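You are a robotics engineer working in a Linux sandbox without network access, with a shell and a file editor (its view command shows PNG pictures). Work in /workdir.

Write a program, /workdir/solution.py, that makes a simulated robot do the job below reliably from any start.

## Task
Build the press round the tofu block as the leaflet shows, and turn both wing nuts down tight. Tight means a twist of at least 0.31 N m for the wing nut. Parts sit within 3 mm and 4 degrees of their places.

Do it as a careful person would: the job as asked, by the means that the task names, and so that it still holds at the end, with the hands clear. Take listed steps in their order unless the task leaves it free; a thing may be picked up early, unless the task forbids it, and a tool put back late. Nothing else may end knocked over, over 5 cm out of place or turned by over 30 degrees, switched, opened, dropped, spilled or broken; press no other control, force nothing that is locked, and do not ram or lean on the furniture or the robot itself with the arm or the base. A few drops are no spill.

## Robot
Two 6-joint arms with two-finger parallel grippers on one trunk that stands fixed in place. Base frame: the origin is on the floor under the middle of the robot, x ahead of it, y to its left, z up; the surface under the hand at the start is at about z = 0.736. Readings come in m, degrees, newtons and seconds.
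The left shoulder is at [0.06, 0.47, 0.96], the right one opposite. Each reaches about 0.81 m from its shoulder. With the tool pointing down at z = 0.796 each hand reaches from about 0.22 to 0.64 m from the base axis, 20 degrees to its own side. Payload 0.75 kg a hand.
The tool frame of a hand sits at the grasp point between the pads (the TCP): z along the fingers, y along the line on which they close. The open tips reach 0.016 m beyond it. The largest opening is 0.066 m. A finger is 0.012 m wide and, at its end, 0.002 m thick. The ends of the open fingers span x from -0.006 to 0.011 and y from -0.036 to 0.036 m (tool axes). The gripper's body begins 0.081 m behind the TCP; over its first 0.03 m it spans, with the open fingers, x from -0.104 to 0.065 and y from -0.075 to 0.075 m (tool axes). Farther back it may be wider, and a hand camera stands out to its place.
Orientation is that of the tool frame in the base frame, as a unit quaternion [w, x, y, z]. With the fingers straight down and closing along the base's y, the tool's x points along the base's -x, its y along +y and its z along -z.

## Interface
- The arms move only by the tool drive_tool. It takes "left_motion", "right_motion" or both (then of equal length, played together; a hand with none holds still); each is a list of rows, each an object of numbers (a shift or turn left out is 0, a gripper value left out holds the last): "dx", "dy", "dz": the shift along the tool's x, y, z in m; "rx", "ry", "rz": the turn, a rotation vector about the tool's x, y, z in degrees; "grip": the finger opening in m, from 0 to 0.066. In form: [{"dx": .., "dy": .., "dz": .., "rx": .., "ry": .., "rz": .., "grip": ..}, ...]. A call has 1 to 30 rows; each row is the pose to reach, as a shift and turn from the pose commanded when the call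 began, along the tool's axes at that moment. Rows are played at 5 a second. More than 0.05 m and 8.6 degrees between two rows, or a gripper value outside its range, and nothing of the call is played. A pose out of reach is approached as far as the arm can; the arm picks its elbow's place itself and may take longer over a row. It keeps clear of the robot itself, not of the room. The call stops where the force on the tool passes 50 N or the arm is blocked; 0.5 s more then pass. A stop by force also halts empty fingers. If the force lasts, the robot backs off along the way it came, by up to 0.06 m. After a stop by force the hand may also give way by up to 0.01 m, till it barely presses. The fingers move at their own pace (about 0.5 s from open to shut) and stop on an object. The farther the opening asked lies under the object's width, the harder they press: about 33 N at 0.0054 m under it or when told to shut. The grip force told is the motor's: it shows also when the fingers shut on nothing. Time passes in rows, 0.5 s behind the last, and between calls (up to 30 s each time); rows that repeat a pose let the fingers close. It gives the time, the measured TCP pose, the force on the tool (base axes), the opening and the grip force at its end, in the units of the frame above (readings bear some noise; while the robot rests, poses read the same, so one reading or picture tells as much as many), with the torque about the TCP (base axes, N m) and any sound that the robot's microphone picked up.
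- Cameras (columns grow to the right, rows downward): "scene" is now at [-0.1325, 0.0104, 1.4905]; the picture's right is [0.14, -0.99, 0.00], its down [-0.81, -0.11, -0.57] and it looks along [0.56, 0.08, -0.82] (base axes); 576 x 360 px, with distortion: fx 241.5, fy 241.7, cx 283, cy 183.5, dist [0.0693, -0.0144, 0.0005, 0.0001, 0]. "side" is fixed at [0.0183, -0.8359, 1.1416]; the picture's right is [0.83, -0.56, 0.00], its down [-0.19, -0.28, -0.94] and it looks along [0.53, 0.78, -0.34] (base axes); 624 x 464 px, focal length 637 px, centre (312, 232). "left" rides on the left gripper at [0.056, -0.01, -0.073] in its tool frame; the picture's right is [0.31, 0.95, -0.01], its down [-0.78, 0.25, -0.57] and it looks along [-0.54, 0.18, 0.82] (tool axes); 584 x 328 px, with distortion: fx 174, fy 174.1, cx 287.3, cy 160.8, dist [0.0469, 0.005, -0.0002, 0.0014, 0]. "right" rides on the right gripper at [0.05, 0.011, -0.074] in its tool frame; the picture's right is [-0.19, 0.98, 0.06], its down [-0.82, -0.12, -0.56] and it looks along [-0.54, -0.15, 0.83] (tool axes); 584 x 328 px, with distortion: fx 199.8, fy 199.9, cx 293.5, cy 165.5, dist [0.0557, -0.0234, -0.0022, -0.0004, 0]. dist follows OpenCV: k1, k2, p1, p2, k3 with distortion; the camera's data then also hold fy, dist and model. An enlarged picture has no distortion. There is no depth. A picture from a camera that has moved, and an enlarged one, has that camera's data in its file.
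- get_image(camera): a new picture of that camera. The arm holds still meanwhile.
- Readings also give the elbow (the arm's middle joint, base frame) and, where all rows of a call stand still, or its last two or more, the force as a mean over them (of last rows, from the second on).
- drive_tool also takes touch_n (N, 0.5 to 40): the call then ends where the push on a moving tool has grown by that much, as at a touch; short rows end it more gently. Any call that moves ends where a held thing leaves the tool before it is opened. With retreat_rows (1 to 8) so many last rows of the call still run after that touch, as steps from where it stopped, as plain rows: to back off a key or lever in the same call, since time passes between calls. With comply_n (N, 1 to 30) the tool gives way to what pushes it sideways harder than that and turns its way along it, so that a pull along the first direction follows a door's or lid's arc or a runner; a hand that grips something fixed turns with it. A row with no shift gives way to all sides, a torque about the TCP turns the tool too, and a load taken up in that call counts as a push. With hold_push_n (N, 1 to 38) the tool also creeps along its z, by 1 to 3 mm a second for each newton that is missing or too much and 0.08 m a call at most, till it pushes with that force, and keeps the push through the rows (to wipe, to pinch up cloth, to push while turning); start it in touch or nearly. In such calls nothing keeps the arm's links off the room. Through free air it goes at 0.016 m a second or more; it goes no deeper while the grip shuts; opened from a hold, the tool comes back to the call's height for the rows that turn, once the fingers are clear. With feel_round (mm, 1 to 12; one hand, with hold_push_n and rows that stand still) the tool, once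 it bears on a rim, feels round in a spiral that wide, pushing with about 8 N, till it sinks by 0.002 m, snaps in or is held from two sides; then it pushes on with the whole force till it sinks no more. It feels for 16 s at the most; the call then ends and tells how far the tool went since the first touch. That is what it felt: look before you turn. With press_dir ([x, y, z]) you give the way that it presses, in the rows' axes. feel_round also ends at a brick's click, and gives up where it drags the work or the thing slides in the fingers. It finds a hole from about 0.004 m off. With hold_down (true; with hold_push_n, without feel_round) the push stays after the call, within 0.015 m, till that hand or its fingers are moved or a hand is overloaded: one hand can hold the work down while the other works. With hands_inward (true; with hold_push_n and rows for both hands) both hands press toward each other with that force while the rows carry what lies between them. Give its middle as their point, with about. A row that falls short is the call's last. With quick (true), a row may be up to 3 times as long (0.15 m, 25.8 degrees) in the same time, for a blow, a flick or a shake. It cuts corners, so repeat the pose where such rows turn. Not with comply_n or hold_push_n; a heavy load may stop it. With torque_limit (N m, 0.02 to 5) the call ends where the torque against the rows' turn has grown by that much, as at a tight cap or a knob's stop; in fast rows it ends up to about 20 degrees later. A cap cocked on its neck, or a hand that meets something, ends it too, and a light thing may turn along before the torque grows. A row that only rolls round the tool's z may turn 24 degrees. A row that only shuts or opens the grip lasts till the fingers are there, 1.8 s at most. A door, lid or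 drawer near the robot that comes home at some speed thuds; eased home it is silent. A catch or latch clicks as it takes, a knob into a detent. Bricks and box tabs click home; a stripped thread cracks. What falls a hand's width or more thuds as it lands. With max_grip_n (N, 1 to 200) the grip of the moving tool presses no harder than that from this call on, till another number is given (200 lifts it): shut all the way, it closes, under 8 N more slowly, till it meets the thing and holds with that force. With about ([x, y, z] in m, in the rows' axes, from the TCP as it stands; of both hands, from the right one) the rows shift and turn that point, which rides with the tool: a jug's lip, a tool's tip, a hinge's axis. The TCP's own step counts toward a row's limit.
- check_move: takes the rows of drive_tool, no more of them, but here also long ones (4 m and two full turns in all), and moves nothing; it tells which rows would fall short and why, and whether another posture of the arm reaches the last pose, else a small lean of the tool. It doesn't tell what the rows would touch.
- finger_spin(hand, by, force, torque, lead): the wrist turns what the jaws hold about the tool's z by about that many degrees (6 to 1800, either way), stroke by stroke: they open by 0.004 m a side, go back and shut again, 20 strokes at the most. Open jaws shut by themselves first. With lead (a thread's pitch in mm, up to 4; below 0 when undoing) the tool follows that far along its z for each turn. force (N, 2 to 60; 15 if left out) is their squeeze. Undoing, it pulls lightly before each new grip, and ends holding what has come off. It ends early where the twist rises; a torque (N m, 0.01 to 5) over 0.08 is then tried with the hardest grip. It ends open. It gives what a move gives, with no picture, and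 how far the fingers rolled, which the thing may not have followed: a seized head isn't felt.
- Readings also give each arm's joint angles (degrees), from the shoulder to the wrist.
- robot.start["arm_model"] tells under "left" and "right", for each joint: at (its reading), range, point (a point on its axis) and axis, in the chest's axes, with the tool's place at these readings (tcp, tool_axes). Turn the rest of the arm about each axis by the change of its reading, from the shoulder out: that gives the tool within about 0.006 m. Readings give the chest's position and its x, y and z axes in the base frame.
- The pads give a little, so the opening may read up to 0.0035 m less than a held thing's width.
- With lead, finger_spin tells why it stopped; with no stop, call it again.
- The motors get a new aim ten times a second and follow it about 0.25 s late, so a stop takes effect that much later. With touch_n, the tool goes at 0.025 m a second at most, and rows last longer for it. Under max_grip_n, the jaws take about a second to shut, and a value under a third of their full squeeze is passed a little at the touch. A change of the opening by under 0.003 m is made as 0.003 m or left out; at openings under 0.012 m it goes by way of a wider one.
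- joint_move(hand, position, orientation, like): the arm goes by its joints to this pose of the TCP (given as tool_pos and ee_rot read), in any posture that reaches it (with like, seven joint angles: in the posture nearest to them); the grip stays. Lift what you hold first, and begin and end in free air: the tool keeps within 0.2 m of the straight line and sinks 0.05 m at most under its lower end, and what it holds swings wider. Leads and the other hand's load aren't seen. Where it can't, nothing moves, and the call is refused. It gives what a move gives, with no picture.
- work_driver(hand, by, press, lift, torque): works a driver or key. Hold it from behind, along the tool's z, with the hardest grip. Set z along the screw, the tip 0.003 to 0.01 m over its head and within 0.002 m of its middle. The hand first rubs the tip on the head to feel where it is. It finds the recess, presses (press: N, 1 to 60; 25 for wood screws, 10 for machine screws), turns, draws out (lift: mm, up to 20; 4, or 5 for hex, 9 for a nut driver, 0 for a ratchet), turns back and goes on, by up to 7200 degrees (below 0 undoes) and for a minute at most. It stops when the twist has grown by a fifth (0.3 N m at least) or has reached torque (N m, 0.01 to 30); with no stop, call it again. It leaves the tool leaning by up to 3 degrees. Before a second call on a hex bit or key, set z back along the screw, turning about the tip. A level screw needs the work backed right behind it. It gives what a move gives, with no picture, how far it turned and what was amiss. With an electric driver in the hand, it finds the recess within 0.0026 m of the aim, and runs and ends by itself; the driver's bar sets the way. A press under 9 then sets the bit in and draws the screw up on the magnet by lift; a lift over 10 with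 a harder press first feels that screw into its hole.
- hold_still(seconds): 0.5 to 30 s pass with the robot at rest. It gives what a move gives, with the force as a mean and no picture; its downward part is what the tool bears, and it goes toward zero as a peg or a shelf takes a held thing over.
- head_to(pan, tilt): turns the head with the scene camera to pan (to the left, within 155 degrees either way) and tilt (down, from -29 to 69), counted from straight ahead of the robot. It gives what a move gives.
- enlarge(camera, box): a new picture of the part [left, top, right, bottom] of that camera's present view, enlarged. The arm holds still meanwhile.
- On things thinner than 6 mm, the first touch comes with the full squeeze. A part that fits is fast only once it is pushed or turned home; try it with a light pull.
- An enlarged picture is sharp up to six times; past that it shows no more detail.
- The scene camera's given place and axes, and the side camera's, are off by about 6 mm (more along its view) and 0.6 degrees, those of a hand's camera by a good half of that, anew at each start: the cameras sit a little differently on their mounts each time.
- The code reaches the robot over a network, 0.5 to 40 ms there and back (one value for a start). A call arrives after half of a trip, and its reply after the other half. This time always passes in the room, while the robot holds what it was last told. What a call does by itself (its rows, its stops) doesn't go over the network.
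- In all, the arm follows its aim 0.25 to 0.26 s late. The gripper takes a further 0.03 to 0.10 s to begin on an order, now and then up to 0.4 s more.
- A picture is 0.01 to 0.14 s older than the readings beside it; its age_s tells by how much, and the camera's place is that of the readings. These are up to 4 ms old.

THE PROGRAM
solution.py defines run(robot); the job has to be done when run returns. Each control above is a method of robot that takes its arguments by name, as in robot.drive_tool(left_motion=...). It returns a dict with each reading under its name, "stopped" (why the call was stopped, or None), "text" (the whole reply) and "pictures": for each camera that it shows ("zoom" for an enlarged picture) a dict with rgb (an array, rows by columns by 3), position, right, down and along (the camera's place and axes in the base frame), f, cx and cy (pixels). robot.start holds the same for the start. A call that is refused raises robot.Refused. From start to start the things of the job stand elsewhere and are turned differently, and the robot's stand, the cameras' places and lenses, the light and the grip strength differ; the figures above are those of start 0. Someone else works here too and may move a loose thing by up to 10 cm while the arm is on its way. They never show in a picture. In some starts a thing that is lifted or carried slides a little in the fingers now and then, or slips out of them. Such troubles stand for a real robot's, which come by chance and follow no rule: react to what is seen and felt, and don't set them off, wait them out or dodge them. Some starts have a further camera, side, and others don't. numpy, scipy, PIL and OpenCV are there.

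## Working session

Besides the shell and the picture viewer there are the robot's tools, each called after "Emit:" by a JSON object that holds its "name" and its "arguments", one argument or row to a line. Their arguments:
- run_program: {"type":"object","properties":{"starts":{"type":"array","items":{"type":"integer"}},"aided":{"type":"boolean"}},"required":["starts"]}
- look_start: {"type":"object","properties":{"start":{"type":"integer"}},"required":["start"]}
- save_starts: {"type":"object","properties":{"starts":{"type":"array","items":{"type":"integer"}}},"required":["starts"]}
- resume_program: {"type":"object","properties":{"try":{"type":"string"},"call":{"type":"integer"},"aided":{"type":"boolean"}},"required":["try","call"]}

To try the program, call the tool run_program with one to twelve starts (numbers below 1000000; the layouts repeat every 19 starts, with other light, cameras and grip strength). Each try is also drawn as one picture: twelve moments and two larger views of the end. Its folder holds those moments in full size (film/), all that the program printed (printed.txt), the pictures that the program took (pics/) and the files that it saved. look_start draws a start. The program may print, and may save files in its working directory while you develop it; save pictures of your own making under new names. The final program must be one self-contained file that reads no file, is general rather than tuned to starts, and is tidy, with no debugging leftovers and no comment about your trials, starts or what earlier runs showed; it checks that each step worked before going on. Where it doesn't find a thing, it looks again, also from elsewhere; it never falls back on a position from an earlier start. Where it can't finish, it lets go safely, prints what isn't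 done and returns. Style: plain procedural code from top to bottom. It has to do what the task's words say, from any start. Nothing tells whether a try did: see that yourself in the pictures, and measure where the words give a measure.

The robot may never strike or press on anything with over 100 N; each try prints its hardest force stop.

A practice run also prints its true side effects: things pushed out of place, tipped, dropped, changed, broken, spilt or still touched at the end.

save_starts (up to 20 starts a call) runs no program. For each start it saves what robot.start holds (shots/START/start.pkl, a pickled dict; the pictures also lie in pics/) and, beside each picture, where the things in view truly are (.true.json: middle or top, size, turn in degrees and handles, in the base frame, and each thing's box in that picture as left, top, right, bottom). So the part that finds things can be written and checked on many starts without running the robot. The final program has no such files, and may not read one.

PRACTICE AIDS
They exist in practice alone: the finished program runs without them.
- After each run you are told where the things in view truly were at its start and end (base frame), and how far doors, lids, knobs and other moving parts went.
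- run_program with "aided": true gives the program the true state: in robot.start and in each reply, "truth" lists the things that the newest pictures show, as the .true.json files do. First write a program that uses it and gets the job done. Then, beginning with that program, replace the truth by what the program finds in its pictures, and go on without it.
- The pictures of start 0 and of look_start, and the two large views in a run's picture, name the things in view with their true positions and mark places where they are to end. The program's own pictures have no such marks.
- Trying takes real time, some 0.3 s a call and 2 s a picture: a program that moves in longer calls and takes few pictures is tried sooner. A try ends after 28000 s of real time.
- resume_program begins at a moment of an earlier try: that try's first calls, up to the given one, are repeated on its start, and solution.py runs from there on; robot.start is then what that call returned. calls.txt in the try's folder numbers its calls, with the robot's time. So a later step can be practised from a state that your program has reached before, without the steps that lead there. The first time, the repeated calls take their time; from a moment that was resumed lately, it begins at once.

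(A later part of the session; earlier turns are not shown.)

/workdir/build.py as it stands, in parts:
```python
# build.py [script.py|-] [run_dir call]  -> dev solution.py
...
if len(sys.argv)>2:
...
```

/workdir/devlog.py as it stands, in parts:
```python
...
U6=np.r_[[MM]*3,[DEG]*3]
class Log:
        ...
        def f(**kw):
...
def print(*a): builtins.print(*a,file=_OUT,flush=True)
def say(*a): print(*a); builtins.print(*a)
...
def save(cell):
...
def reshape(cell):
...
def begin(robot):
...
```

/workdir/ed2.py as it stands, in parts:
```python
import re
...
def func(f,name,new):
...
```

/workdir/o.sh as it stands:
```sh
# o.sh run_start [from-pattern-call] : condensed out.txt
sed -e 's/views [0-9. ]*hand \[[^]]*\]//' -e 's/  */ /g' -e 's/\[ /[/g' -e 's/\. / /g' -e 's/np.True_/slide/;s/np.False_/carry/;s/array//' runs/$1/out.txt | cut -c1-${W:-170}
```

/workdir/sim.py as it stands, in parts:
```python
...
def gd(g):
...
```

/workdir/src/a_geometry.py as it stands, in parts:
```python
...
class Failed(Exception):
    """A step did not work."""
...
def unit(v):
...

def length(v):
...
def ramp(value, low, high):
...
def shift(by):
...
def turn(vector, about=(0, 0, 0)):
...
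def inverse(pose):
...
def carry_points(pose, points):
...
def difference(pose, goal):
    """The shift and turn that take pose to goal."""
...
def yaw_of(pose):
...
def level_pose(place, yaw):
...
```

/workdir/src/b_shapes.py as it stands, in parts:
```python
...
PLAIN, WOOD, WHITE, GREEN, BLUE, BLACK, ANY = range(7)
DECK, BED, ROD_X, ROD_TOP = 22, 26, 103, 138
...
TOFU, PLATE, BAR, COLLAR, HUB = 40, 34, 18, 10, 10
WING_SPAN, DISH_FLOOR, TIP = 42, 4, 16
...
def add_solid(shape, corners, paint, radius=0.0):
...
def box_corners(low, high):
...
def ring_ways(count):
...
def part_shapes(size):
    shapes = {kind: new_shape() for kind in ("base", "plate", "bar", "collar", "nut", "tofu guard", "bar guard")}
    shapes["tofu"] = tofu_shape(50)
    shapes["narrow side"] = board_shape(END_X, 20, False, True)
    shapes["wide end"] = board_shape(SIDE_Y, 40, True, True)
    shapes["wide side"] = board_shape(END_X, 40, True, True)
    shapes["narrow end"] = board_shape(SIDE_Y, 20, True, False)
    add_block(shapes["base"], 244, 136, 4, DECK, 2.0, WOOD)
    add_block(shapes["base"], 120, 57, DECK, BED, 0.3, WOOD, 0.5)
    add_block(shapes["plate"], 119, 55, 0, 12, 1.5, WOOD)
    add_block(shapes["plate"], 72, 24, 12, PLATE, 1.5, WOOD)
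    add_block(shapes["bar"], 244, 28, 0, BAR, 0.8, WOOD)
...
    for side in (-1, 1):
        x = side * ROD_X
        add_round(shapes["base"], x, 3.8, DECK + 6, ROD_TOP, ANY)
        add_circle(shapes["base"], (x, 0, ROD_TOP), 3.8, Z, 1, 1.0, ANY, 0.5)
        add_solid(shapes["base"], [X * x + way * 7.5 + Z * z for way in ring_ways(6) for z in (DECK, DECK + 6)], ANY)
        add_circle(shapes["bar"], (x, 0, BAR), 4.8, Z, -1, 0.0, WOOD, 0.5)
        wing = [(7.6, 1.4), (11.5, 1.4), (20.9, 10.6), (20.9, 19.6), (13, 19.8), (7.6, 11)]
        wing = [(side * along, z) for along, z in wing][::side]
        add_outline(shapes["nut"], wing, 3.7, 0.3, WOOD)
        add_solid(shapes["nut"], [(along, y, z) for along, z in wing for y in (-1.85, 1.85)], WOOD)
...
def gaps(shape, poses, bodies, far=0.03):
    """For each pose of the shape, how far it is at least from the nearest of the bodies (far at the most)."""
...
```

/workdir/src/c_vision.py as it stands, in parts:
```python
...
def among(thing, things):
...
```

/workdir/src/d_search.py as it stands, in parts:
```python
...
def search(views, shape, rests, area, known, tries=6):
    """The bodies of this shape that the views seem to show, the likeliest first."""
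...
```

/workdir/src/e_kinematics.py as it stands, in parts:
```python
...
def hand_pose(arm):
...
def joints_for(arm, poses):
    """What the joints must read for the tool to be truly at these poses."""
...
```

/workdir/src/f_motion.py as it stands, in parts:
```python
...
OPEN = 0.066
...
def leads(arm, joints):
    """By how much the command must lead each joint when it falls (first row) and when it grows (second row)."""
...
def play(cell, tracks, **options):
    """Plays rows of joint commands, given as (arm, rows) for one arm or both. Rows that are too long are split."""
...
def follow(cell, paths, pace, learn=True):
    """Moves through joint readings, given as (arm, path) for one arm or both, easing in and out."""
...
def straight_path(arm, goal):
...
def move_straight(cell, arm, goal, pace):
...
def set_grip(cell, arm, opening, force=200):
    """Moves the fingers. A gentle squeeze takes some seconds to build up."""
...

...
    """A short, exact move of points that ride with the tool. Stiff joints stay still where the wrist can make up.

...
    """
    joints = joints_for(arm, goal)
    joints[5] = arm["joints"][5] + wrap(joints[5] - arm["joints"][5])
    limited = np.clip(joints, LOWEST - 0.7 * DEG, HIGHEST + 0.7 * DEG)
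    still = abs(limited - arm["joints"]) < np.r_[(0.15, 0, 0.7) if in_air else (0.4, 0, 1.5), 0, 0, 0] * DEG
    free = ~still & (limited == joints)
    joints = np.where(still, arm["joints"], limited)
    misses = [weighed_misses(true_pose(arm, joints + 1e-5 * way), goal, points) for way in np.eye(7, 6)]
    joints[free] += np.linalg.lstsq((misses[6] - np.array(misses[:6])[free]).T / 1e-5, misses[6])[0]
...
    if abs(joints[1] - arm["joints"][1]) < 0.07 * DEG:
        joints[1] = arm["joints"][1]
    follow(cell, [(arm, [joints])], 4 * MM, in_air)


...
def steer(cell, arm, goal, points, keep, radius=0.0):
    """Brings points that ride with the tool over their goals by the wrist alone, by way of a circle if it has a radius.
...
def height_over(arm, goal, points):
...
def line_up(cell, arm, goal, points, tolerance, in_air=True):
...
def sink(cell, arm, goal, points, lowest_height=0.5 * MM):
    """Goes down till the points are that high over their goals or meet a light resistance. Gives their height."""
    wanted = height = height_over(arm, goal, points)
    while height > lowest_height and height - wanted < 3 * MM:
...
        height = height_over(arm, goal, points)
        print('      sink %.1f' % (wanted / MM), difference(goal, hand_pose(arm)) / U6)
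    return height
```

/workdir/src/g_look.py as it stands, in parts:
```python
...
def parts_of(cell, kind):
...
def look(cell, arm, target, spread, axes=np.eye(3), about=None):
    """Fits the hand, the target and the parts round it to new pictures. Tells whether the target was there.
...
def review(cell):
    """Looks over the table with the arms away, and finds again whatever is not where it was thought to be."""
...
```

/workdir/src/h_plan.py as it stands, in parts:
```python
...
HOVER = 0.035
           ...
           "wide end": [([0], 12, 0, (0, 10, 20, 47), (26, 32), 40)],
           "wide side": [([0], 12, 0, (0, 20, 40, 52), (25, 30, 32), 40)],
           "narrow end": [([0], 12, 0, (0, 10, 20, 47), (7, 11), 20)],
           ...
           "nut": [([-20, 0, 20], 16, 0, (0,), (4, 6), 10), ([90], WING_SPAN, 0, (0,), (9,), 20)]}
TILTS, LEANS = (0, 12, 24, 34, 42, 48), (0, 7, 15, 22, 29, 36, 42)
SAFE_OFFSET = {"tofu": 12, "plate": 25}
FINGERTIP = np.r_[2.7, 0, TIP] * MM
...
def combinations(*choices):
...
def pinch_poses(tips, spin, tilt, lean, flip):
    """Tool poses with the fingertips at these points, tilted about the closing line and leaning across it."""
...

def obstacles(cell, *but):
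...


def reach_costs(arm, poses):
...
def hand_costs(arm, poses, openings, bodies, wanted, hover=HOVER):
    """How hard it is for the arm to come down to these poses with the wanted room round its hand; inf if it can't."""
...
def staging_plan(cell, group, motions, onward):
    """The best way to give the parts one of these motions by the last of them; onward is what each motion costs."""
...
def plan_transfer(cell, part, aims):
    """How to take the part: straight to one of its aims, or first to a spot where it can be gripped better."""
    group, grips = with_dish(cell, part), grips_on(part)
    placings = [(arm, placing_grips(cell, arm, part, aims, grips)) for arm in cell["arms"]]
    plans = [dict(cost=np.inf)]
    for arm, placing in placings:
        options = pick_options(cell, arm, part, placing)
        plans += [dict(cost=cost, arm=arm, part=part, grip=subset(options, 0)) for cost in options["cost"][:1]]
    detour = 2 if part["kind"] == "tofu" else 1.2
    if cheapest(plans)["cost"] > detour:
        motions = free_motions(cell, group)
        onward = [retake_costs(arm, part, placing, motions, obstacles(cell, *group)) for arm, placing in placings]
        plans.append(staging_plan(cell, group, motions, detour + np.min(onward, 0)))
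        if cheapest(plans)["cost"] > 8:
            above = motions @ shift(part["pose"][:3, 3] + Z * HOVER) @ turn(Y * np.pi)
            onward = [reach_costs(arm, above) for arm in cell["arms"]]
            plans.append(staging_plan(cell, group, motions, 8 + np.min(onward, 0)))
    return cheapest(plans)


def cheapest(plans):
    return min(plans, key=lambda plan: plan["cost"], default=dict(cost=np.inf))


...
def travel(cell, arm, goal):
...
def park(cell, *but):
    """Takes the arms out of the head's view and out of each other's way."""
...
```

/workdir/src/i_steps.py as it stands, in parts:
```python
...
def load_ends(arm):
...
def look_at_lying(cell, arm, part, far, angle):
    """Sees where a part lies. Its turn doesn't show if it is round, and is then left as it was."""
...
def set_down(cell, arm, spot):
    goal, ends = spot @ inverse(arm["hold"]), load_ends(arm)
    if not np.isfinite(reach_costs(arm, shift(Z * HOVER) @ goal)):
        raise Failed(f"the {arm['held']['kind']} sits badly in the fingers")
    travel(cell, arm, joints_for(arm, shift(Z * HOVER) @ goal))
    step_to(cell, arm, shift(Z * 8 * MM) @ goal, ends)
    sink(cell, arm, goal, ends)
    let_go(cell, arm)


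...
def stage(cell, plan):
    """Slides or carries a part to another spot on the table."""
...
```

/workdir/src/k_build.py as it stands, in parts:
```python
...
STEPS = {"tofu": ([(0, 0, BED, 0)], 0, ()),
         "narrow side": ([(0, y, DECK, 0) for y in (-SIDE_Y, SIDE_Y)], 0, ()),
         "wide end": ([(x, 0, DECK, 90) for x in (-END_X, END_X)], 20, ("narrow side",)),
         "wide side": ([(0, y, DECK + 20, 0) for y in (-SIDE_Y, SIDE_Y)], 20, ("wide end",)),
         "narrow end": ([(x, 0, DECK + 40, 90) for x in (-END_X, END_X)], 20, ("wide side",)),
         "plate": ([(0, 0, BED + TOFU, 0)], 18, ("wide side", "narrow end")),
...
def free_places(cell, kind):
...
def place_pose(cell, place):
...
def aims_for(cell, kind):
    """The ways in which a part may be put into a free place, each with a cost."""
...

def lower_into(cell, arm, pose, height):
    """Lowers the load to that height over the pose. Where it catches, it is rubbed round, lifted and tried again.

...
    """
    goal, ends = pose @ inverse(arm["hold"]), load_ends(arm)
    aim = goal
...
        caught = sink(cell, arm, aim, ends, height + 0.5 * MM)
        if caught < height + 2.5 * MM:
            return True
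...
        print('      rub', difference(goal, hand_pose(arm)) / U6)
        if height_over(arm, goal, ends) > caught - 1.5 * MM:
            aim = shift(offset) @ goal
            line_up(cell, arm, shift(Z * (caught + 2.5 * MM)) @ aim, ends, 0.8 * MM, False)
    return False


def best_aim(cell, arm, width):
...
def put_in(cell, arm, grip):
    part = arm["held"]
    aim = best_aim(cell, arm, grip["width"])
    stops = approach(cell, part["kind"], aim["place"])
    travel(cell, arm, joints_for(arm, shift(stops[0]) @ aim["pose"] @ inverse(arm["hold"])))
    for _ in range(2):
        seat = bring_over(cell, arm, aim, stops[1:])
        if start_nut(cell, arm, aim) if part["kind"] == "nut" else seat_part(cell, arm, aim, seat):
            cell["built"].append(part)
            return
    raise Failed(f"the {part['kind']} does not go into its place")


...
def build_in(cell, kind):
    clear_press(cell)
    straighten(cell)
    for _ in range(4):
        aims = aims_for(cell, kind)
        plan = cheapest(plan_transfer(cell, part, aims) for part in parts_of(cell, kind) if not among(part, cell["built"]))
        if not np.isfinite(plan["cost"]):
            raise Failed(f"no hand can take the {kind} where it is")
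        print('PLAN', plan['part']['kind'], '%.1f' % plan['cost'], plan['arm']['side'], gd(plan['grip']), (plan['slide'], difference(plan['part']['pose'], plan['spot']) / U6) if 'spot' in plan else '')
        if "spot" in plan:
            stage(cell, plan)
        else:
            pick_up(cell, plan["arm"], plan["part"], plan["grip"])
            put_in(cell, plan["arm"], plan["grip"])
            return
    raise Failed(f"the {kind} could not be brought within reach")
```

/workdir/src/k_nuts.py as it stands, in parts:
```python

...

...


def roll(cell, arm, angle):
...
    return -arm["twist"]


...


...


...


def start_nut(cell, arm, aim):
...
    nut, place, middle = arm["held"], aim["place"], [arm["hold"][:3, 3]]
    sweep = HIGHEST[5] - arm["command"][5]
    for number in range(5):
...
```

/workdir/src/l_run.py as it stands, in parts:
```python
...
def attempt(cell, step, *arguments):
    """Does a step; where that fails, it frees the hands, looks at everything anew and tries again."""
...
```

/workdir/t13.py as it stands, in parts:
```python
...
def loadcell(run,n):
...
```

```bash
cd /workdir && cat ed.py && cat > /tmp/e.py <<'E'
import sys; sys.path.insert(0,'/workdir')
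import re
def rd(f): return open('/workdir/src/'+f).read()
def wr(f,s): open('/workdir/src/'+f,'w').write(s)
def sub(f,a,b):
    s=rd(f); assert s.count(a)==1,(f,a,s.count(a)); wr(f,s.replace(a,b))
def func(f,name,new):
    s=rd(f); m=re.search(r'^def %s\(.*?(?=^\S|\Z)'%name,s[:],re.S|re.M)
    i=s.index('def %s('%name); m=re.search(r'\n\n\n|\n\n\Z',s[i:]); wr(f,s[:i]+new.strip('\n')+s[i+m.start():] if new else s[:i]+s[i+m.end():])
sub('f_motion.py','''def step_to(cell, arm, goal, points, in_air=True):
    """A short, exact move of points that ride with the tool. Stiff joints stay still where the wrist can make up."""''',
'''def step_to(cell, arm, goal, points, in_air=True, press=0.0):
    """A short, exact move of points that ride with the tool. Stiff joints stay still where the wrist can make up.

    press is how much farther down the shoulder alone is sent.
    """''')
sub('f_motion.py','''    if abs(joints[1] - arm["joints"][1]) < 0.07 * DEG:''','''    joints[1] += press / length((goal[:3, 3] - arm["shoulder"])[:2])
    if abs(joints[1] - arm["joints"][1]) < 0.07 * DEG:''')
sub('f_motion.py','''        wanted = min(wanted, height) - 2.5 * MM
        step_to(cell, arm, shift(Z * wanted) @ goal, points, False)''','''        wanted, likely = min(wanted, height + 1.2 * MM) - 2.2 * MM, height - 1.2 * MM
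        step_to(cell, arm, shift(Z * likely) @ goal, points, False, likely - wanted)''')
sub('b_shapes.py','''("base", "plate", "bar", "collar", "nut")}''','''("base", "plate", "bar", "collar", "nut", "tofu guard", "bar guard")}''')
sub('b_shapes.py','''    for side in (-1, 1):
        x = side * ROD_X''','''    add_solid(shapes["tofu guard"], box_corners((-57, -24, 0), (57, 24, TOFU + 2)), ANY)
    add_solid(shapes["bar guard"], box_corners((-122, -14, -BED - TOFU - PLATE), (122, 14, 0)), ANY)
    for side in (-1, 1):
        x = side * ROD_X''')
func('h_plan.py','obstacles','''
def obstacles(cell, *but):
    """What a hand has to keep clear of. Guards keep it well off the tofu's top and out from under the bar."""
    guards = [dict(shape=cell["shapes"][part["kind"] + " guard"], pose=part["pose"])
              for part in cell["built"] if part["kind"] in ("tofu", "bar") and not among(part, but)]
    return [body for body in cell["parts"] + cell["fixtures"] if not among(body, but)] + guards
''')
sub('h_plan.py','(0, 20, 40, 52), (25, 30), 40)]','(0, 20, 40, 52), (25, 30, 32), 40)]')
sub('h_plan.py','(0, 7, 15, 22, 29, 36)','(0, 7, 15, 22, 29, 36, 42)')
func('k_build.py','lower_into','''
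def lower_into(cell, arm, pose, height):
    """Lowers the load to that height over the pose. Where it catches, it is rubbed round, lifted and tried again.

    A wide end is not rubbed, as that would roll the loose boards under it over.
    """
    goal, ends = pose @ inverse(arm["hold"]), load_ends(arm)
    aim = goal
    for offset in np.r_[np.zeros((3, 3)), ring_ways(4)[[0, 2, 1, 3]] * 1.2 * MM, [0 * Z]]:
        caught = sink(cell, arm, aim, ends, height + 0.5 * MM)
        if caught < height + 2.5 * MM:
            return True
        steer(cell, arm, goal, ends, 0, 1.2 * MM * (arm["held"]["kind"] != "wide end"))
        print('      rub', difference(goal, hand_pose(arm)) / U6)
        if height_over(arm, goal, ends) > caught - 1.5 * MM:
            aim = shift(offset) @ goal
            line_up(cell, arm, shift(Z * (caught + 2.5 * MM)) @ aim, ends, 0.8 * MM, False)
    return False
''')
for n in ('roll','nut_on_rod','start_nut','screw','regrip_nut','tighten'): func('k_build.py',n,'')
wr('k_nuts.py','''
# ---------------------------------------------------------------- the wing nuts
# A nut is turned by its wing tips, half a turn at a time. Neither is run home before the other is nearly down,
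# for the bar would tip.

TIGHT = 0.31
WANTED_TWIST = 1.45 * TIGHT
HAND_ROLL = np.eye(6)[5]


def roll(cell, arm, angle):
    """Turns the hand about its own axis with a slack wrist. Gives the twist that its motor meets at the end."""
    command = arm["command"] + angle * HAND_ROLL
    command[3:5] = (arm["joints"] + leads(arm, arm["joints"]).mean(0))[3:5]
    play(cell, [(arm, [command] * 2)])
    return -arm["twist"]


def nut_height(cell, nut):
    return (nut["pose"] - place_pose(cell, nut["place"]))[2, 3]


def on_rod(cell, place, pose):
    """The pose of a nut on the rod of that place, as high and turned as this one."""
    return level_pose(np.r_[place_pose(cell, place)[:2, 3], pose[2, 3]], yaw_of(pose))


def look_at_nut(cell, nut):
    nut["pose"] = on_rod(cell, nut["place"], nut["pose"])
    if not look(cell, nut["arm"], nut, [0.3 * MM, 0.3 * MM, 1.5 * MM, 0, 0, 5 * DEG]):
        raise Failed("a nut is not on its rod")
    print('   NUT h %.2f' % (nut_height(cell, nut) / MM), 'base', cell["base"]["pose"][:2, 3] / MM, '%.1f' % (yaw_of(cell["base"]["pose"]) / DEG))


def start_nut(cell, arm, aim):
    """Sets the nut on the tip of its rod and turns it nearly once round. Tells whether it went over the tip."""
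    nut, place, middle = arm["held"], aim["place"], [arm["hold"][:3, 3]]
    sweep = HIGHEST[5] - arm["command"][5]
    for number in range(5):
        goal = level_pose(place_pose(cell, place)[:3, 3], yaw_of(hand_pose(arm) @ arm["hold"])) @ inverse(arm["hold"])
        height = sink(cell, arm, goal, middle, 5 * MM)
        if number < 4:
            steer(cell, arm, goal, middle, 0, 1.2 * MM * (height > 8.5 * cell["size"]))
            print('   start', height / MM, roll(cell, arm, sweep / 4))
    if height > 8.5 * cell["size"]:
        step_to(cell, arm, shift(Z * 0.02) @ goal, middle)
        roll(cell, arm, -sweep)
        return False
    set_grip(cell, arm, OPEN)
    nut.update(place=place, arm=arm, pose=shift(Z * 7 * MM) @ goal @ arm["hold"], friction=[])
    arm["held"] = None
    look_at_nut(cell, nut)
    return True


def wing_grip(nut):
    """The pose in which the hand has the nut by its wing tips, rolled as far back as it can be."""
    grips = pinch_poses(Z * 9 * nut["shape"]["size"], *combinations([90], [0], [0], (0, 180))) @ shift(X * FINGERTIP)
    rolls = joints_for(nut["arm"], nut["pose"] @ grips)[:, 5]
    return nut["pose"] @ grips[np.where(rolls > LOWEST[5] + 8 * DEG, rolls, np.inf).argmin()]


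def stroke(cell, nut, careful):
    """Takes the nut, turns it as far as the wrist goes and lets go. Gives by how far, and whether it got tight."""
    arm, tips = nut["arm"], FINGERTIP + np.array([-Y, Y]) * 0.02
    roll(cell, arm, joints_for(arm, wing_grip(nut))[5] - 6 * DEG - arm["command"][5])
    nut["friction"].append(roll(cell, arm, 6 * DEG))
    look_at_nut(cell, nut)
    line_up(cell, arm, wing_grip(nut), tips, 0.8 * MM, False)
    set_grip(cell, arm, 0)
    if abs(arm["opening"] - WING_SPAN * cell["size"]) > 5 * MM:
        raise Failed("the fingers missed the nut's wings")
    if nut_height(cell, nut) > 6 * MM:
        step_to(cell, arm, hand_pose(arm), tips, False, 3 * MM)
    first, met = arm["joints"][5], 0
    log = []
    while met < WANTED_TWIST and arm["command"][5] < HIGHEST[5] - DEG:
        step = 60 * DEG if not careful else 5 * DEG if met < 0.07 else 1.5 * DEG
        met = roll(cell, arm, min(step, HIGHEST[5] - arm["command"][5])) - np.median(nut["friction"])
        log.append('%.0f:%.2f' % ((arm["joints"][5] - first) / DEG, met))
    print('      stroke fr %.2f op %.1f' % (nut["friction"][-1], arm["opening"] / MM), *log)
    turned = arm["joints"][5] - first
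    roll(cell, arm, arm["joints"][5] - arm["command"][5])
    set_grip(cell, arm, OPEN)
    nut["pose"] = nut["pose"] @ turn(-Z * turned)
    return turned, met >= WANTED_TWIST


def turn_down(cell, nut, lowest_height):
    """Turns the nut till it is down at that height or tight. Gives by how far, and whether it is tight."""
    arm, turned, tight = nut["arm"], 0, False
    park(cell, arm)
    arm["grip"] = OPEN
    travel(cell, arm, joints_for(arm, shift(Z * HOVER) @ wing_grip(nut)))
    look_at_nut(cell, nut)
    line_up(cell, arm, shift(Z * 4 * MM) @ wing_grip(nut), [FINGERTIP], 2 * MM)
    while nut_height(cell, nut) > lowest_height and not tight:
        if turned > 3600 * DEG:
            raise Failed("a nut does not run down")
        more, tight = stroke(cell, nut, lowest_height < 0)
        turned += more
    move_straight(cell, arm, shift(Z * HOVER) @ hand_pose(arm), 8 * MM)
    return turned, tight

''')
E
python /tmp/e.py && sed -n 1,10p /tmp/e.py | sed 's/^import sys.*//' > ed2.py && cat > /tmp/n.py <<'E'
def run(robot):
    import traceback
    t0=time.time(); cell=None
    try:
        cell=begin(robot); attempt(cell,pull_base); park(cell)
        STEPS['plate']=(STEPS['plate'][0],0,())
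        global straighten; straighten=inspect
        for kind in ('tofu','plate','bar','collar','nut'):
            while free_places(cell,kind):
                attempt(cell,build_in,kind)
                if kind=='nut': print('DOWN',attempt(cell,turn_down,cell['built'][-1],2.2*MM))
                park(cell); save(cell)
        nuts=cell['built'][-2:]
        for lap in range(6):
            r=[]
            for nut in nuts: r.append(attempt(cell,turn_down,nut,-(0.3+1.0*lap)*MM)); print('TURNED',r[-1]); park(cell); save(cell)
            if all(t and a<8*DEG for a,t in r): break
    except Exception as e: print(traceback.format_exc()); say('EXC',repr(e)[:200])
    say('built',cell and len(cell['built']),'real %.0f'%(time.time()-t0),'troubles',open('out.txt').read().count('Trouble'))
E
python build.py /tmp/n.py; ls src
```

```text
def sub(f,a,b,n=1):
    import glob
    f=glob.glob('/workdir/src/'+f+'*')[0] if len(f)==1 else f
    s=open(f).read(); assert a in s,(f,a); assert n==0 or s.count(a)==1,(f,a,s.count(a)); open(f,'w').write(s.replace(a,b))
def func(f,name,new):
    import glob,re
    f=glob.glob('/workdir/src/'+f+'*')[0] if len(f)==1 else f
    s=open(f).read(); m=re.search(r'^def %s\(.*?\n(?=\n\n|\n?\Z)'%name,s,re.S|re.M); assert m,(f,name)
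    open(f,'w').write(s[:m.start()]+new.strip('\n')+'\n'+s[m.end():] if new else s[:m.start()]+s[m.end()+2:])
a_geometry.py
b_shapes.py
c_vision.py
d_search.py
e_kinematics.py
f_motion.py
g_look.py
h_plan.py
i_steps.py
j_base.py
k_build.py
k_nuts.py
l_run.py
```

```bash
cd /workdir && rm ed2.py && mv src/l_run.py src/n_run.py && mv src/k_nuts.py src/l_nuts.py && cat > /tmp/e.py <<'E'
import sys; sys.path.insert(0,'/workdir')
from ed import *
sub('h','''def cheapest(plans):''','''def drag_plan(cell, part):
    """How to draw a part nearer with the shut fingertips pressed on its top."""
    plans, others = [], obstacles(cell, part)
    spots = np.array(DRAG_SPOTS.get(part["kind"], []), float).reshape(-1, 3) * part["shape"]["size"]
    for arm, spot in itertools.product(cell["arms"], carry_points(part["pose"], spots)):
        away = unit((spot - arm["shoulder"]) * [1, 1, 0])
        aside, tilt, flip = combinations((-40, -20, 0, 20, 40), (25, 32, 39, 45, 50), (0, 180))
        tips = spot + 5 * MM * (np.outer(np.cos(tilt * DEG), away) + np.outer(np.sin(tilt * DEG), Z))
        tools = pinch_poses(tips, np.full_like(tilt, np.arctan2(away[1], away[0]) / DEG), -tilt, 0 * tilt, flip)
        motions = np.array([shift(carry_points(turn(Z * angle * DEG), -0.06 * away)) for angle in aside])
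        costs = abs(aside) / 40 + 4 * ramp(gaps(part["shape"], motions @ part["pose"], others), 0.015, 0)
        costs += sum(hand_costs(arm, poses, 0.0, others, 7 * MM, 0.015) for poses in (tools, motions @ tools)) / 2
        plans.append(dict(cost=7 + costs.min(), arm=arm, part=part, tool=tools[costs.argmin()],
                          drag=motions[costs.argmin()]))
    return cheapest(plans)


def cheapest(plans):''')
sub('h','''            onward = [reach_costs(arm, above) for arm in cell["arms"]]
            plans.append(staging_plan(cell, group, motions, 8 + np.min(onward, 0)))''','''            onward = np.min([reach_costs(arm, above) for arm in cell["arms"]], 0)
            onward[np.linalg.norm((above - part["pose"])[:, :2, 3], axis=1) < 0.05] = np.inf
            plans += [staging_plan(cell, group, motions, 8 + onward), drag_plan(cell, part)]''')
sub('h','''TILTS, LEANS =''','''DRAG_SPOTS = {"bar": [(x, 0, BAR - 2) for x in (-ROD_X, ROD_X)], "collar": [(0, 0, COLLAR - 2)],
              "plate": [(x, y, 12) for x in (-48, 0, 48) for y in (-21, 21)], "nut": [(0, 0, HUB)]}
TILTS, LEANS =''')
open('/workdir/src/i_steps.py','a').write('''
def drag(cell, plan):
    arm, part = plan["arm"], plan["part"]
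    park(cell, arm)
    arm["grip"], touch = 0.0, inverse(part["pose"]) @ plan["tool"]
    travel(cell, arm, joints_for(arm, shift(Z * 0.015) @ plan["tool"]))
    look_at_lying(cell, arm, part, 3 * MM, 3 * DEG)
    goal = part["pose"] @ touch
    line_up(cell, arm, shift(Z * 7 * MM) @ goal, [FINGERTIP], 1.5 * MM)
    sink(cell, arm, goal, [FINGERTIP], -2 * MM)
    step_to(cell, arm, hand_pose(arm), [FINGERTIP], False, 0.014)
    path = straight_path(arm, plan["drag"] @ hand_pose(arm))
    follow(cell, [(arm, path + np.eye(6)[1] * 1.2 * DEG)], 4 * MM, False)
    print('   dragged', difference(plan['drag'] @ goal, hand_pose(arm)) / U6, cell['robot'].last[arm['side'] + '_contact_force'])
    part["pose"] = plan["drag"] @ part["pose"]
    move_straight(cell, arm, shift(Z * HOVER) @ hand_pose(arm), 8 * MM)
    arm["grip"] = OPEN
    review(cell)

''')
sub('k','''        print('PLAN', plan['part']['kind'], '%.1f' % plan['cost'], plan['arm']['side'], gd(plan['grip']), ''','''        print('PLAN', plan['part']['kind'], '%.1f' % plan['cost'], plan['arm']['side'], gd(plan['grip']) if 'grip' in plan else 'DRAG', ''')
sub('k','''        if "spot" in plan:
            stage(cell, plan)
''','''        if "drag" in plan:
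            drag(cell, plan)
        elif "spot" in plan:
            stage(cell, plan)
''')
sub('k','''    for _ in range(4):
        aims = aims_for''','''    for _ in range(5):
        aims = aims_for''')
sub('i','''    if not np.isfinite(reach_costs(arm, shift(Z * HOVER) @ goal)):''','''    if not np.isfinite(hand_costs(arm, goal[None], arm["opening"], obstacles(cell, arm["held"]), 7 * MM)[0]):''')
E
python /tmp/e.py && python build.py /tmp/n.py && cat > /tmp/a.py <<'E'
from t13 import *
for s,k in((1,'bar'),(5,'plate')):
    n=max(int(f.split('cell')[1][:-4]) for f in glob.glob(f'runs/023_start{s}/cell*'))
    c=loadcell(f'runs/023_start{s}',n); p=parts_of(c,k)[0]; t=time.time(); pl=plan_transfer(c,p,aims_for(c,k)); print(pl['cost'],pl.keys(),time.time()-t); print(pl.get('tool'),pl.get('drag',np.eye(4))[:3,3])
E
PYTHONPATH=$PYTHONPATH:/workdir python /tmp/a.py
```

```text
8.272205296294647 dict_keys(['cost', 'arm', 'part', 'tool', 'drag']) 2.6330878734588623
[[-0.74  0.29  0.6   0.73]
 [ 0.22  0.96 -0.18  0.27]
 [-0.63  0.   -0.78  0.77]
 [ 0.    0.    0.    1.  ]] [-0.06 -0.02  0.  ]
7.199700238400659 dict_keys(['cost', 'arm', 'part', 'tool', 'drag']) 3.0436313152313232
[[-0.77 -0.43  0.48  0.69]
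 [-0.36  0.9   0.23 -0.17]
 [-0.53  0.   -0.85  0.77]
 [ 0.    0.    0.    1.  ]] [-0.05 -0.03  0.  ]
```

Emit:
{"name": "run_program", "arguments": {
  "starts": [1,5,2,7,8],
  "aided": true
}}

```text
start 1: the program ran to its end; ended at 619 s after 365 calls; force stops 0; side effects: none; picture: runs/024_start1/film.png
truly, at the start (base frame, m): press base middle [0.482, -0.063, 0.823], turned -101.0 degrees; tofu block middle [0.67, -0.082, 0.774], turned 102.0 degrees; narrow side board middle [0.451, 0.187, 0.759], turned -87.0 degrees; narrow side board middle [0.527, 0.252, 0.759], turned -100.0 degrees; wide end board middle [0.526, -0.24, 0.77], turned 2.0 degrees; wide end board middle [0.466, -0.296, 0.77], turned -13.0 degrees; wide side board middle [0.583, 0.189, 0.77], turned -97.0 degrees; wide side board middle [0.638, 0.149, 0.77], turned -90.0 degrees; narrow end board middle [0.516, -0.34, 0.759], turned 10.0 degrees; narrow end board middle [0.614, -0.387, 0.759], turned -6.0 degrees; pressing plate middle [0.646, -0.292, 0.766], turned -105.0 degrees; cross bar middle [0.721, 0.155, 0.758], turned -95.0 degrees; press collar middle [0.642, 0.281, 0.753], turned -95.0 degrees; press collar middle [0.728, 0.327, 0.753], turned -49.0 degrees; wing nut middle [0.702, -0.362, 0.759], turned -64.0 degrees; wing nut middle [0.614, -0.439, 0.759], turned -96.0 degrees
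truly, at the end (base frame, m): press base middle [0.343, -0.037, 0.823], turned -90.0 degrees; tofu block middle [0.343, -0.037, 0.798], turned 90.0 degrees; narrow side board middle [0.451, 0.187, 0.759], turned -87.0 degrees; narrow side board middle [0.527, 0.252, 0.759], turned -100.0 degrees; wide end board middle [0.526, -0.24, 0.77], turned 2.0 degrees; wide end board middle [0.466, -0.296, 0.77], turned -13.0 degrees; wide side board middle [0.58, 0.189, 0.77], turned -95.0 degrees; wide side board middle [0.629, 0.148, 0.77], turned -83.0 degrees; narrow end board middle [0.516, -0.34, 0.759], turned 10.0 degrees; narrow end board middle [0.614, -0.387, 0.759], turned -6.0 degrees; pressing plate middle [0.344, -0.038, 0.838], turned -90.0 degrees; cross bar middle [0.343, -0.038, 0.866], turned -90.0 degrees; press collar middle [0.605, 0.268, 0.753], turned -74.0 degrees; press collar middle [0.342, 0.074, 0.881], turned -14.0 degrees; wing nut middle [0.702, -0.362, 0.759], turned -64.0 degrees; wing nut middle [0.614, -0.439, 0.759], turned -96.0 degrees
EXC Failed('a step failed five times')
built 4 real 585 troubles 7

start 5: the program ran to its end; ended at 1722 s after 1229 calls; force stops 0; side effects: none; picture: runs/024_start5/film.png
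truly, at the start (base frame, m): press base middle [0.457, -0.027, 0.807], turned -102.0 degrees; tofu block middle [0.629, -0.054, 0.761], turned 79.0 degrees; narrow side board middle [0.449, 0.251, 0.748], turned -90.0 degrees; narrow side board middle [0.5, 0.235, 0.748], turned -97.0 degrees; wide end board middle [0.418, -0.238, 0.758], turned 8.0 degrees; wide end board middle [0.562, -0.21, 0.758], turned 35.0 degrees; wide side board middle [0.564, 0.235, 0.758], turned -93.0 degrees; wide side board middle [0.617, 0.264, 0.758], turned -96.0 degrees; narrow end board middle [0.62, -0.274, 0.748], turned 52.0 degrees; narrow end board middle [0.435, -0.309, 0.748], turned -41.0 degrees; pressing plate middle [0.719, -0.206, 0.755], turned -66.0 degrees; cross bar middle [0.676, 0.197, 0.747], turned -92.0 degrees; press collar middle [0.629, 0.376, 0.742], turned -103.0 degrees; press collar middle [0.526, 0.378, 0.742], turned -56.0 degrees; wing nut middle [0.55, -0.43, 0.748], turned -32.0 degrees; wing nut middle [0.763, -0.367, 0.748], turned -60.0 degrees
truly, at the end (base frame, m): press base middle [0.363, -0.046, 0.807], turned -97.0 degrees; tofu block middle [0.364, -0.046, 0.784], turned 83.0 degrees; narrow side board middle [0.449, 0.251, 0.748], turned -90.0 degrees; narrow side board middle [0.5, 0.235, 0.748], turned -97.0 degrees; wide end board middle [0.418, -0.238, 0.758], turned 8.0 degrees; wide end board middle [0.562, -0.21, 0.758], turned 35.0 degrees; wide side board middle [0.564, 0.235, 0.758], turned -93.0 degrees; wide side board middle [0.617, 0.264, 0.758], turned -96.0 degrees; narrow end board middle [0.62, -0.274, 0.748], turned 52.0 degrees; narrow end board middle [0.435, -0.309, 0.748], turned -41.0 degrees; pressing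 plate middle [0.362, -0.049, 0.821], turned -97.0 degrees; cross bar middle [0.364, -0.047, 0.848], turned -98.0 degrees; press collar middle [0.35, -0.15, 0.862], turned -117.0 degrees; press collar middle [0.376, 0.057, 0.862], turned -114.0 degrees; wing nut middle [0.349, -0.149, 0.877], turned 155.0 degrees; wing nut middle [0.376, 0.057, 0.877], turned -106.0 degrees
built 7 real 1826 troubles 1

start 2: the program ran to its end; ended at 948 s after 576 calls; force stops 0; side effects: none; picture: runs/024_start2/film.png
truly, at the start (base frame, m): press base middle [0.456, -0.023, 0.799], turned -90.0 degrees; tofu block middle [0.61, -0.089, 0.756], turned 83.0 degrees; narrow side board middle [0.397, 0.241, 0.743], turned -80.0 degrees; narrow side board middle [0.499, 0.255, 0.743], turned -100.0 degrees; wide end board middle [0.379, -0.238, 0.752], turned -19.0 degrees; wide end board middle [0.491, -0.262, 0.752], turned 12.0 degrees; wide side board middle [0.57, 0.228, 0.752], turned -77.0 degrees; wide side board middle [0.633, 0.193, 0.752], turned -93.0 degrees; narrow end board middle [0.497, -0.348, 0.743], turned -9.0 degrees; narrow end board middle [0.37, -0.39, 0.743], turned 21.0 degrees; pressing plate middle [0.618, -0.271, 0.749], turned -92.0 degrees; cross bar middle [0.667, 0.14, 0.742], turned -96.0 degrees; press collar middle [0.486, 0.398, 0.738], turned -73.0 degrees; press collar middle [0.675, 0.36, 0.738], turned -86.0 degrees; wing nut middle [0.47, -0.447, 0.743], turned -65.0 degrees; wing nut middle [0.753, -0.348, 0.743], turned -31.0 degrees
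truly, at the end (base frame, m): press base middle [0.351, -0.033, 0.799], turned -89.0 degrees; tofu block middle [0.351, -0.034, 0.777], turned 90.0 degrees; narrow side board middle [0.397, 0.241, 0.743], turned -80.0 degrees; narrow side board middle [0.499, 0.255, 0.743], turned -100.0 degrees; wide end board middle [0.379, -0.238, 0.752], turned -19.0 degrees; wide end board middle [0.491, -0.262, 0.752], turned 12.0 degrees; wide side board middle [0.57, 0.228, 0.752], turned -77.0 degrees; wide side board middle [0.642, 0.169, 0.739], turned -90.0 degrees; narrow end board middle [0.497, -0.348, 0.743], turned -9.0 degrees; narrow end board middle [0.37, -0.39, 0.743], turned 21.0 degrees; pressing plate middle [0.351, -0.035, 0.813], turned -89.0 degrees; cross bar middle [0.351, -0.034, 0.838], turned -89.0 degrees; press collar middle [0.35, 0.065, 0.851], turned 19.0 degrees; press collar middle [0.352, -0.132, 0.851], turned -177.0 degrees; wing nut middle [0.352, -0.133, 0.867], turned 154.0 degrees; wing nut middle [0.822, -0.364, 0.743], turned -32.0 degrees
EXC Failed('a step failed five times')
built 6 real 875 troubles 8

start 7: the program ran to its end; ended at 2145 s after 1524 calls; force stops 0; side effects: none; picture: runs/024_start7/film.png
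truly, at the start (base frame, m): press base middle [0.473, -0.073, 0.821], turned -100.0 degrees; tofu block middle [0.612, -0.112, 0.774], turned 95.0 degrees; narrow side board middle [0.436, 0.186, 0.76], turned -99.0 degrees; narrow side board middle [0.495, 0.2, 0.76], turned -97.0 degrees; wide end board middle [0.421, -0.241, 0.77], turned 6.0 degrees; wide end board middle [0.402, -0.306, 0.77], turned 1.0 degrees; wide side board middle [0.592, 0.159, 0.77], turned -87.0 degrees; wide side board middle [0.641, 0.218, 0.77], turned -103.0 degrees; narrow end board middle [0.526, -0.349, 0.76], turned -6.0 degrees; narrow end board middle [0.473, -0.385, 0.76], turned -18.0 degrees; pressing plate middle [0.634, -0.302, 0.767], turned -76.0 degrees; cross bar middle [0.701, 0.199, 0.759], turned -99.0 degrees; press collar middle [0.472, 0.353, 0.755], turned -101.0 degrees; press collar middle [0.57, 0.356, 0.755], turned -139.0 degrees; wing nut middle [0.587, -0.478, 0.76], turned -12.0 degrees; wing nut middle [0.644, -0.465, 0.76], turned -103.0 degrees
truly, at the end (base frame, m): press base middle [0.39, -0.026, 0.821], turned -116.0 degrees; tofu block middle [0.39, -0.027, 0.796], turned 64.0 degrees; narrow side board middle [0.437, 0.187, 0.76], turned -99.0 degrees; narrow side board middle [0.495, 0.2, 0.76], turned -97.0 degrees; wide end board middle [0.421, -0.241, 0.77], turned 6.0 degrees; wide end board middle [0.402, -0.306, 0.77], turned 1.0 degrees; wide side board middle [0.566, 0.158, 0.756], turned -87.0 degrees; wide side board middle [0.617, 0.22, 0.756], turned -88.0 degrees; narrow end board middle [0.521, -0.35, 0.76], turned 1.0 degrees; narrow end board middle [0.473, -0.385, 0.76], turned -18.0 degrees; pressing plate middle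 [0.389, -0.029, 0.833], turned -116.0 degrees; cross bar middle [0.389, -0.028, 0.86], turned -115.0 degrees; press collar middle [0.436, 0.07, 0.874], turned -86.0 degrees; press collar middle [0.343, -0.123, 0.874], turned -71.0 degrees; wing nut middle [0.343, -0.122, 0.89], turned 30.0 degrees; wing nut middle [0.436, 0.069, 0.89], turned 44.0 degrees
EXC Failed('a step failed five times')
built 7 real 2371 troubles 12

start 8: the program ran to its end; ended at 1810 s after 1233 calls; force stops 0; side effects: none; picture: runs/024_start8/film.png
truly, at the start (base frame, m): press base middle [0.545, -0.009, 0.8], turned -105.0 degrees; tofu block middle [0.671, -0.089, 0.755], turned -92.0 degrees; narrow side board middle [0.426, 0.132, 0.741], turned -86.0 degrees; narrow side board middle [0.527, 0.234, 0.741], turned -97.0 degrees; wide end board middle [0.505, -0.188, 0.751], turned 21.0 degrees; wide end board middle [0.496, -0.27, 0.751], turned 41.0 degrees; wide side board middle [0.581, 0.231, 0.751], turned -101.0 degrees; wide side board middle [0.636, 0.224, 0.751], turned -90.0 degrees; narrow end board middle [0.509, -0.355, 0.741], turned -15.0 degrees; narrow end board middle [0.551, -0.439, 0.741], turned -6.0 degrees; pressing plate middle [0.676, -0.277, 0.748], turned -48.0 degrees; cross bar middle [0.702, 0.211, 0.74], turned -84.0 degrees; press collar middle [0.571, 0.357, 0.736], turned -44.0 degrees; press collar middle [0.524, 0.392, 0.736], turned -72.0 degrees; wing nut middle [0.727, -0.431, 0.741], turned -76.0 degrees; wing nut middle [0.655, -0.441, 0.741], turned -82.0 degrees
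truly, at the end (base frame, m): press base middle [0.349, -0.035, 0.8], turned -96.0 degrees; tofu block middle [0.349, -0.035, 0.777], turned -96.0 degrees; narrow side board middle [0.406, 0.212, 0.741], turned -101.0 degrees; narrow side board middle [0.527, 0.234, 0.741], turned -97.0 degrees; wide end board middle [0.505, -0.188, 0.751], turned 21.0 degrees; wide end board middle [0.496, -0.27, 0.751], turned 41.0 degrees; wide side board middle [0.581, 0.231, 0.751], turned -101.0 degrees; wide side board middle [0.636, 0.224, 0.751], turned -90.0 degrees; narrow end board middle [0.509, -0.355, 0.741], turned -15.0 degrees; narrow end board middle [0.551, -0.439, 0.741], turned -6.0 degrees; pressing plate middle [0.35, -0.036, 0.814], turned 84.0 degrees; cross bar middle [0.348, -0.036, 0.84], turned -96.0 degrees; press collar middle [0.36, 0.068, 0.854], turned -116.0 degrees; press collar middle [0.338, -0.137, 0.854], turned 157.0 degrees; wing nut middle [0.36, 0.068, 0.869], turned -16.0 degrees; wing nut middle [0.338, -0.137, 0.869], turned 101.0 degrees
built 7 real 1831 troubles 2
```

```bash
cd /workdir; W=400 ./o.sh 024_start8 | awk '/PLAN nut/,0' | grep "NUT\|stroke\|TURNED\|DOWN\|Trouble\|start \|checkpoint" | awk '/stroke/{ if (NF>16) {s=$1" "$2" "$3" "$5" "$6" "$7" .."; for(i=NF-11;i<=NF;i++) s=s" "$i; print s; next} } {print}' | awk '/NUT/{printf "%s %s%s %s|", $3,$5,$6,$7; next} {print}' | cut -c1-210
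```

```text
 start 6.806596978660262 0.083763689422979
 start 6.3945274624207515 0.07581695597416868
 start 5.903023123854045 0.09832885243921591
 start 5.318589207807256 0.06100803073377108
5.71 [350-21.8] 86.9|5.56 [350.1-21.8] 87.0|5.71 [350.2-21.8] 86.9| stroke fr 0.02 op 41.0 60:0.03 120:0.09 180:0.07
4.83 [349.8-21.9] 86.9| stroke fr 0.10 op 41.0 60:0.04 120:0.03 179:0.00 181:0.00
4.32 [349.4-22.2] 86.7| stroke fr 0.04 op 41.0 59:0.04 120:0.07 180:0.07
3.98 [349.5-22.1] 86.7| stroke fr 0.03 op 41.0 60:0.06 120:0.00 179:0.05
3.05 [349.7-21.7] 86.5| stroke fr 0.08 op 41.0 60:0.08 120:0.05 180:0.04
2.30 [349.3-22.2] 86.5| stroke fr 0.05 op 41.0 59:0.05 120:0.06 180:0.01 181:0.03
1.68 [348.5-22.7] 86.1| stroke fr 0.03 op 41.0 59:0.03 120:0.03 179:0.04
DOWN (np.float64(21.984167258120575), carry)
 checkpoint 602
Trouble: the nut sits badly in the fingers.
 start 7.2977776790241755 0.09469744283164702
 start 5.7549681493610505 0.09891460235763039
 start 4.857459061540004 0.10128764268207564
 start 4.657473104302756 0.095827642821055
5.56 [348.4-22.3] 86.1|5.49 [348.6-22.4] 86.2|5.67 [348.6-22.3] 86.2| stroke fr 0.07 op 41.0 59:0.01 119:0.03 179:0.03 183:0.02
5.23 [348.7-22.1] 86.2| stroke fr 0.04 op 41.0 59:0.04 119:0.02 179:0.02
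4.65 [348.7-22.1] 86.2| stroke fr 0.05 op 41.0 60:0.03 120:0.06 180:0.05
3.81 [349.2-22.1] 86.0| stroke fr 0.08 op 41.0 59:0.06 120:0.02 180:0.06
3.32 [349.3-22.2] 86.0| stroke fr 0.05 op 41.0 60:0.01 120:0.03 180:0.03
2.79 [350.1-22.2] 85.8| stroke fr 0.09 op 41.0 59:0.03 120:0.02 179:0.07 181:0.09
2.12 [350.2-22.1] 85.5| stroke fr 0.07 op 41.0 60:0.00 119:0.02 179:-0.01
DOWN (np.float64(22.019073843160463), carry)
 checkpoint 826
1.15 [350-22.3] 85.2|1.19 [350-22.4] 85.2|stroke fr 0.05 41.0 5:0.02 10:0.05 .. 128:0.06 133:0.03 138:0.05 142:0.05 147:0.04 152:0.04 158:0.02 162:0.10 164:0.06 169:0.04 174:0.06 179:0.04
0.66 [350.1-22.3] 85.3|stroke fr 0.03 41.0 5:0.05 10:0.06 .. 136:0.06 142:0.03 146:0.06 151:0.09 153:0.05 158:0.06 162:0.03 168:0.08 169:0.02 174:0.09 176:0.05 179:0.03
-0.01 [349.4-22.2] 85.1|stroke fr 0.07 41.0 5:-0.01 10:0.05 .. 132:0.06 137:0.01 142:0.07 147:0.07 149:0.02 154:0.01 159:0.02 164:0.04 169:0.03 174:0.01 179:0.04 181:0.04
-0.66 [347.8-23.3] 84.2|stroke fr 0.02 41.0 5:0.04 10:0.11 .. 10:0.11 11:0.02 16:0.07 21:0.03 26:0.04 31:0.10 32:0.04 38:0.04 43:0.04 48:0.02 52:0.05 57:0.45
TURNED (np.float64(10.409143658894182), slide)
 checkpoint 1015
0.95 [348-23.] 84.2|1.49 [348.2-23.1] 84.3|stroke fr 0.12 41.0 5:-0.00 9:0.04 .. 125:0.01 130:0.02 135:0.02 140:0.00 145:-0.01 150:0.03 155:0.02 160:-0.02 165:0.03 170:0.01 175:0.02 180:-0.00
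0.92 [348.2-23 ]|stroke fr 0.04 41.0 4:0.00 9:0.00 .. 127:0.03 132:0.02 137:0.02 142:0.04 147:0.06 152:0.03 157:0.01 162:0.00 167:0.01 172:0.01 178:0.01 179:0.03
0.16 [349.4-23 ]|stroke fr 0.03 41.0 5:0.03 10:0.05 .. 125:-0.00 130:-0.01 135:0.01 140:0.02 145:-0.00 150:0.03 155:0.02 160:0.02 165:0.04 170:0.02 175:0.06 180:0.04
-0.79 [348.1-22 ]|stroke fr 0.00 41.0 5:0.06 10:0.02 .. 15:0.06 20:0.05 25:-0.00 30:0.03 35:0.02 40:0.02 45:0.04 50:0.03 55:0.02 60:0.04 64:0.39 65:0.50
TURNED (np.float64(10.543534011297746), slide)
 checkpoint 1190
0.24 [348-22.4] 84.0|0.33 [348-22.6] 83.9| stroke fr 0.08 op 41.0 4:0.48
TURNED (np.float64(0.06806784082777906), slide)
 checkpoint 1211
0.17 [348.2-22.4] 84.1|0.34 [348.3-22.3] 84.1| stroke fr 0.05 op 40.8 4:0.49
TURNED (np.float64(0.06283185307179595), slide)
 checkpoint 1233
```

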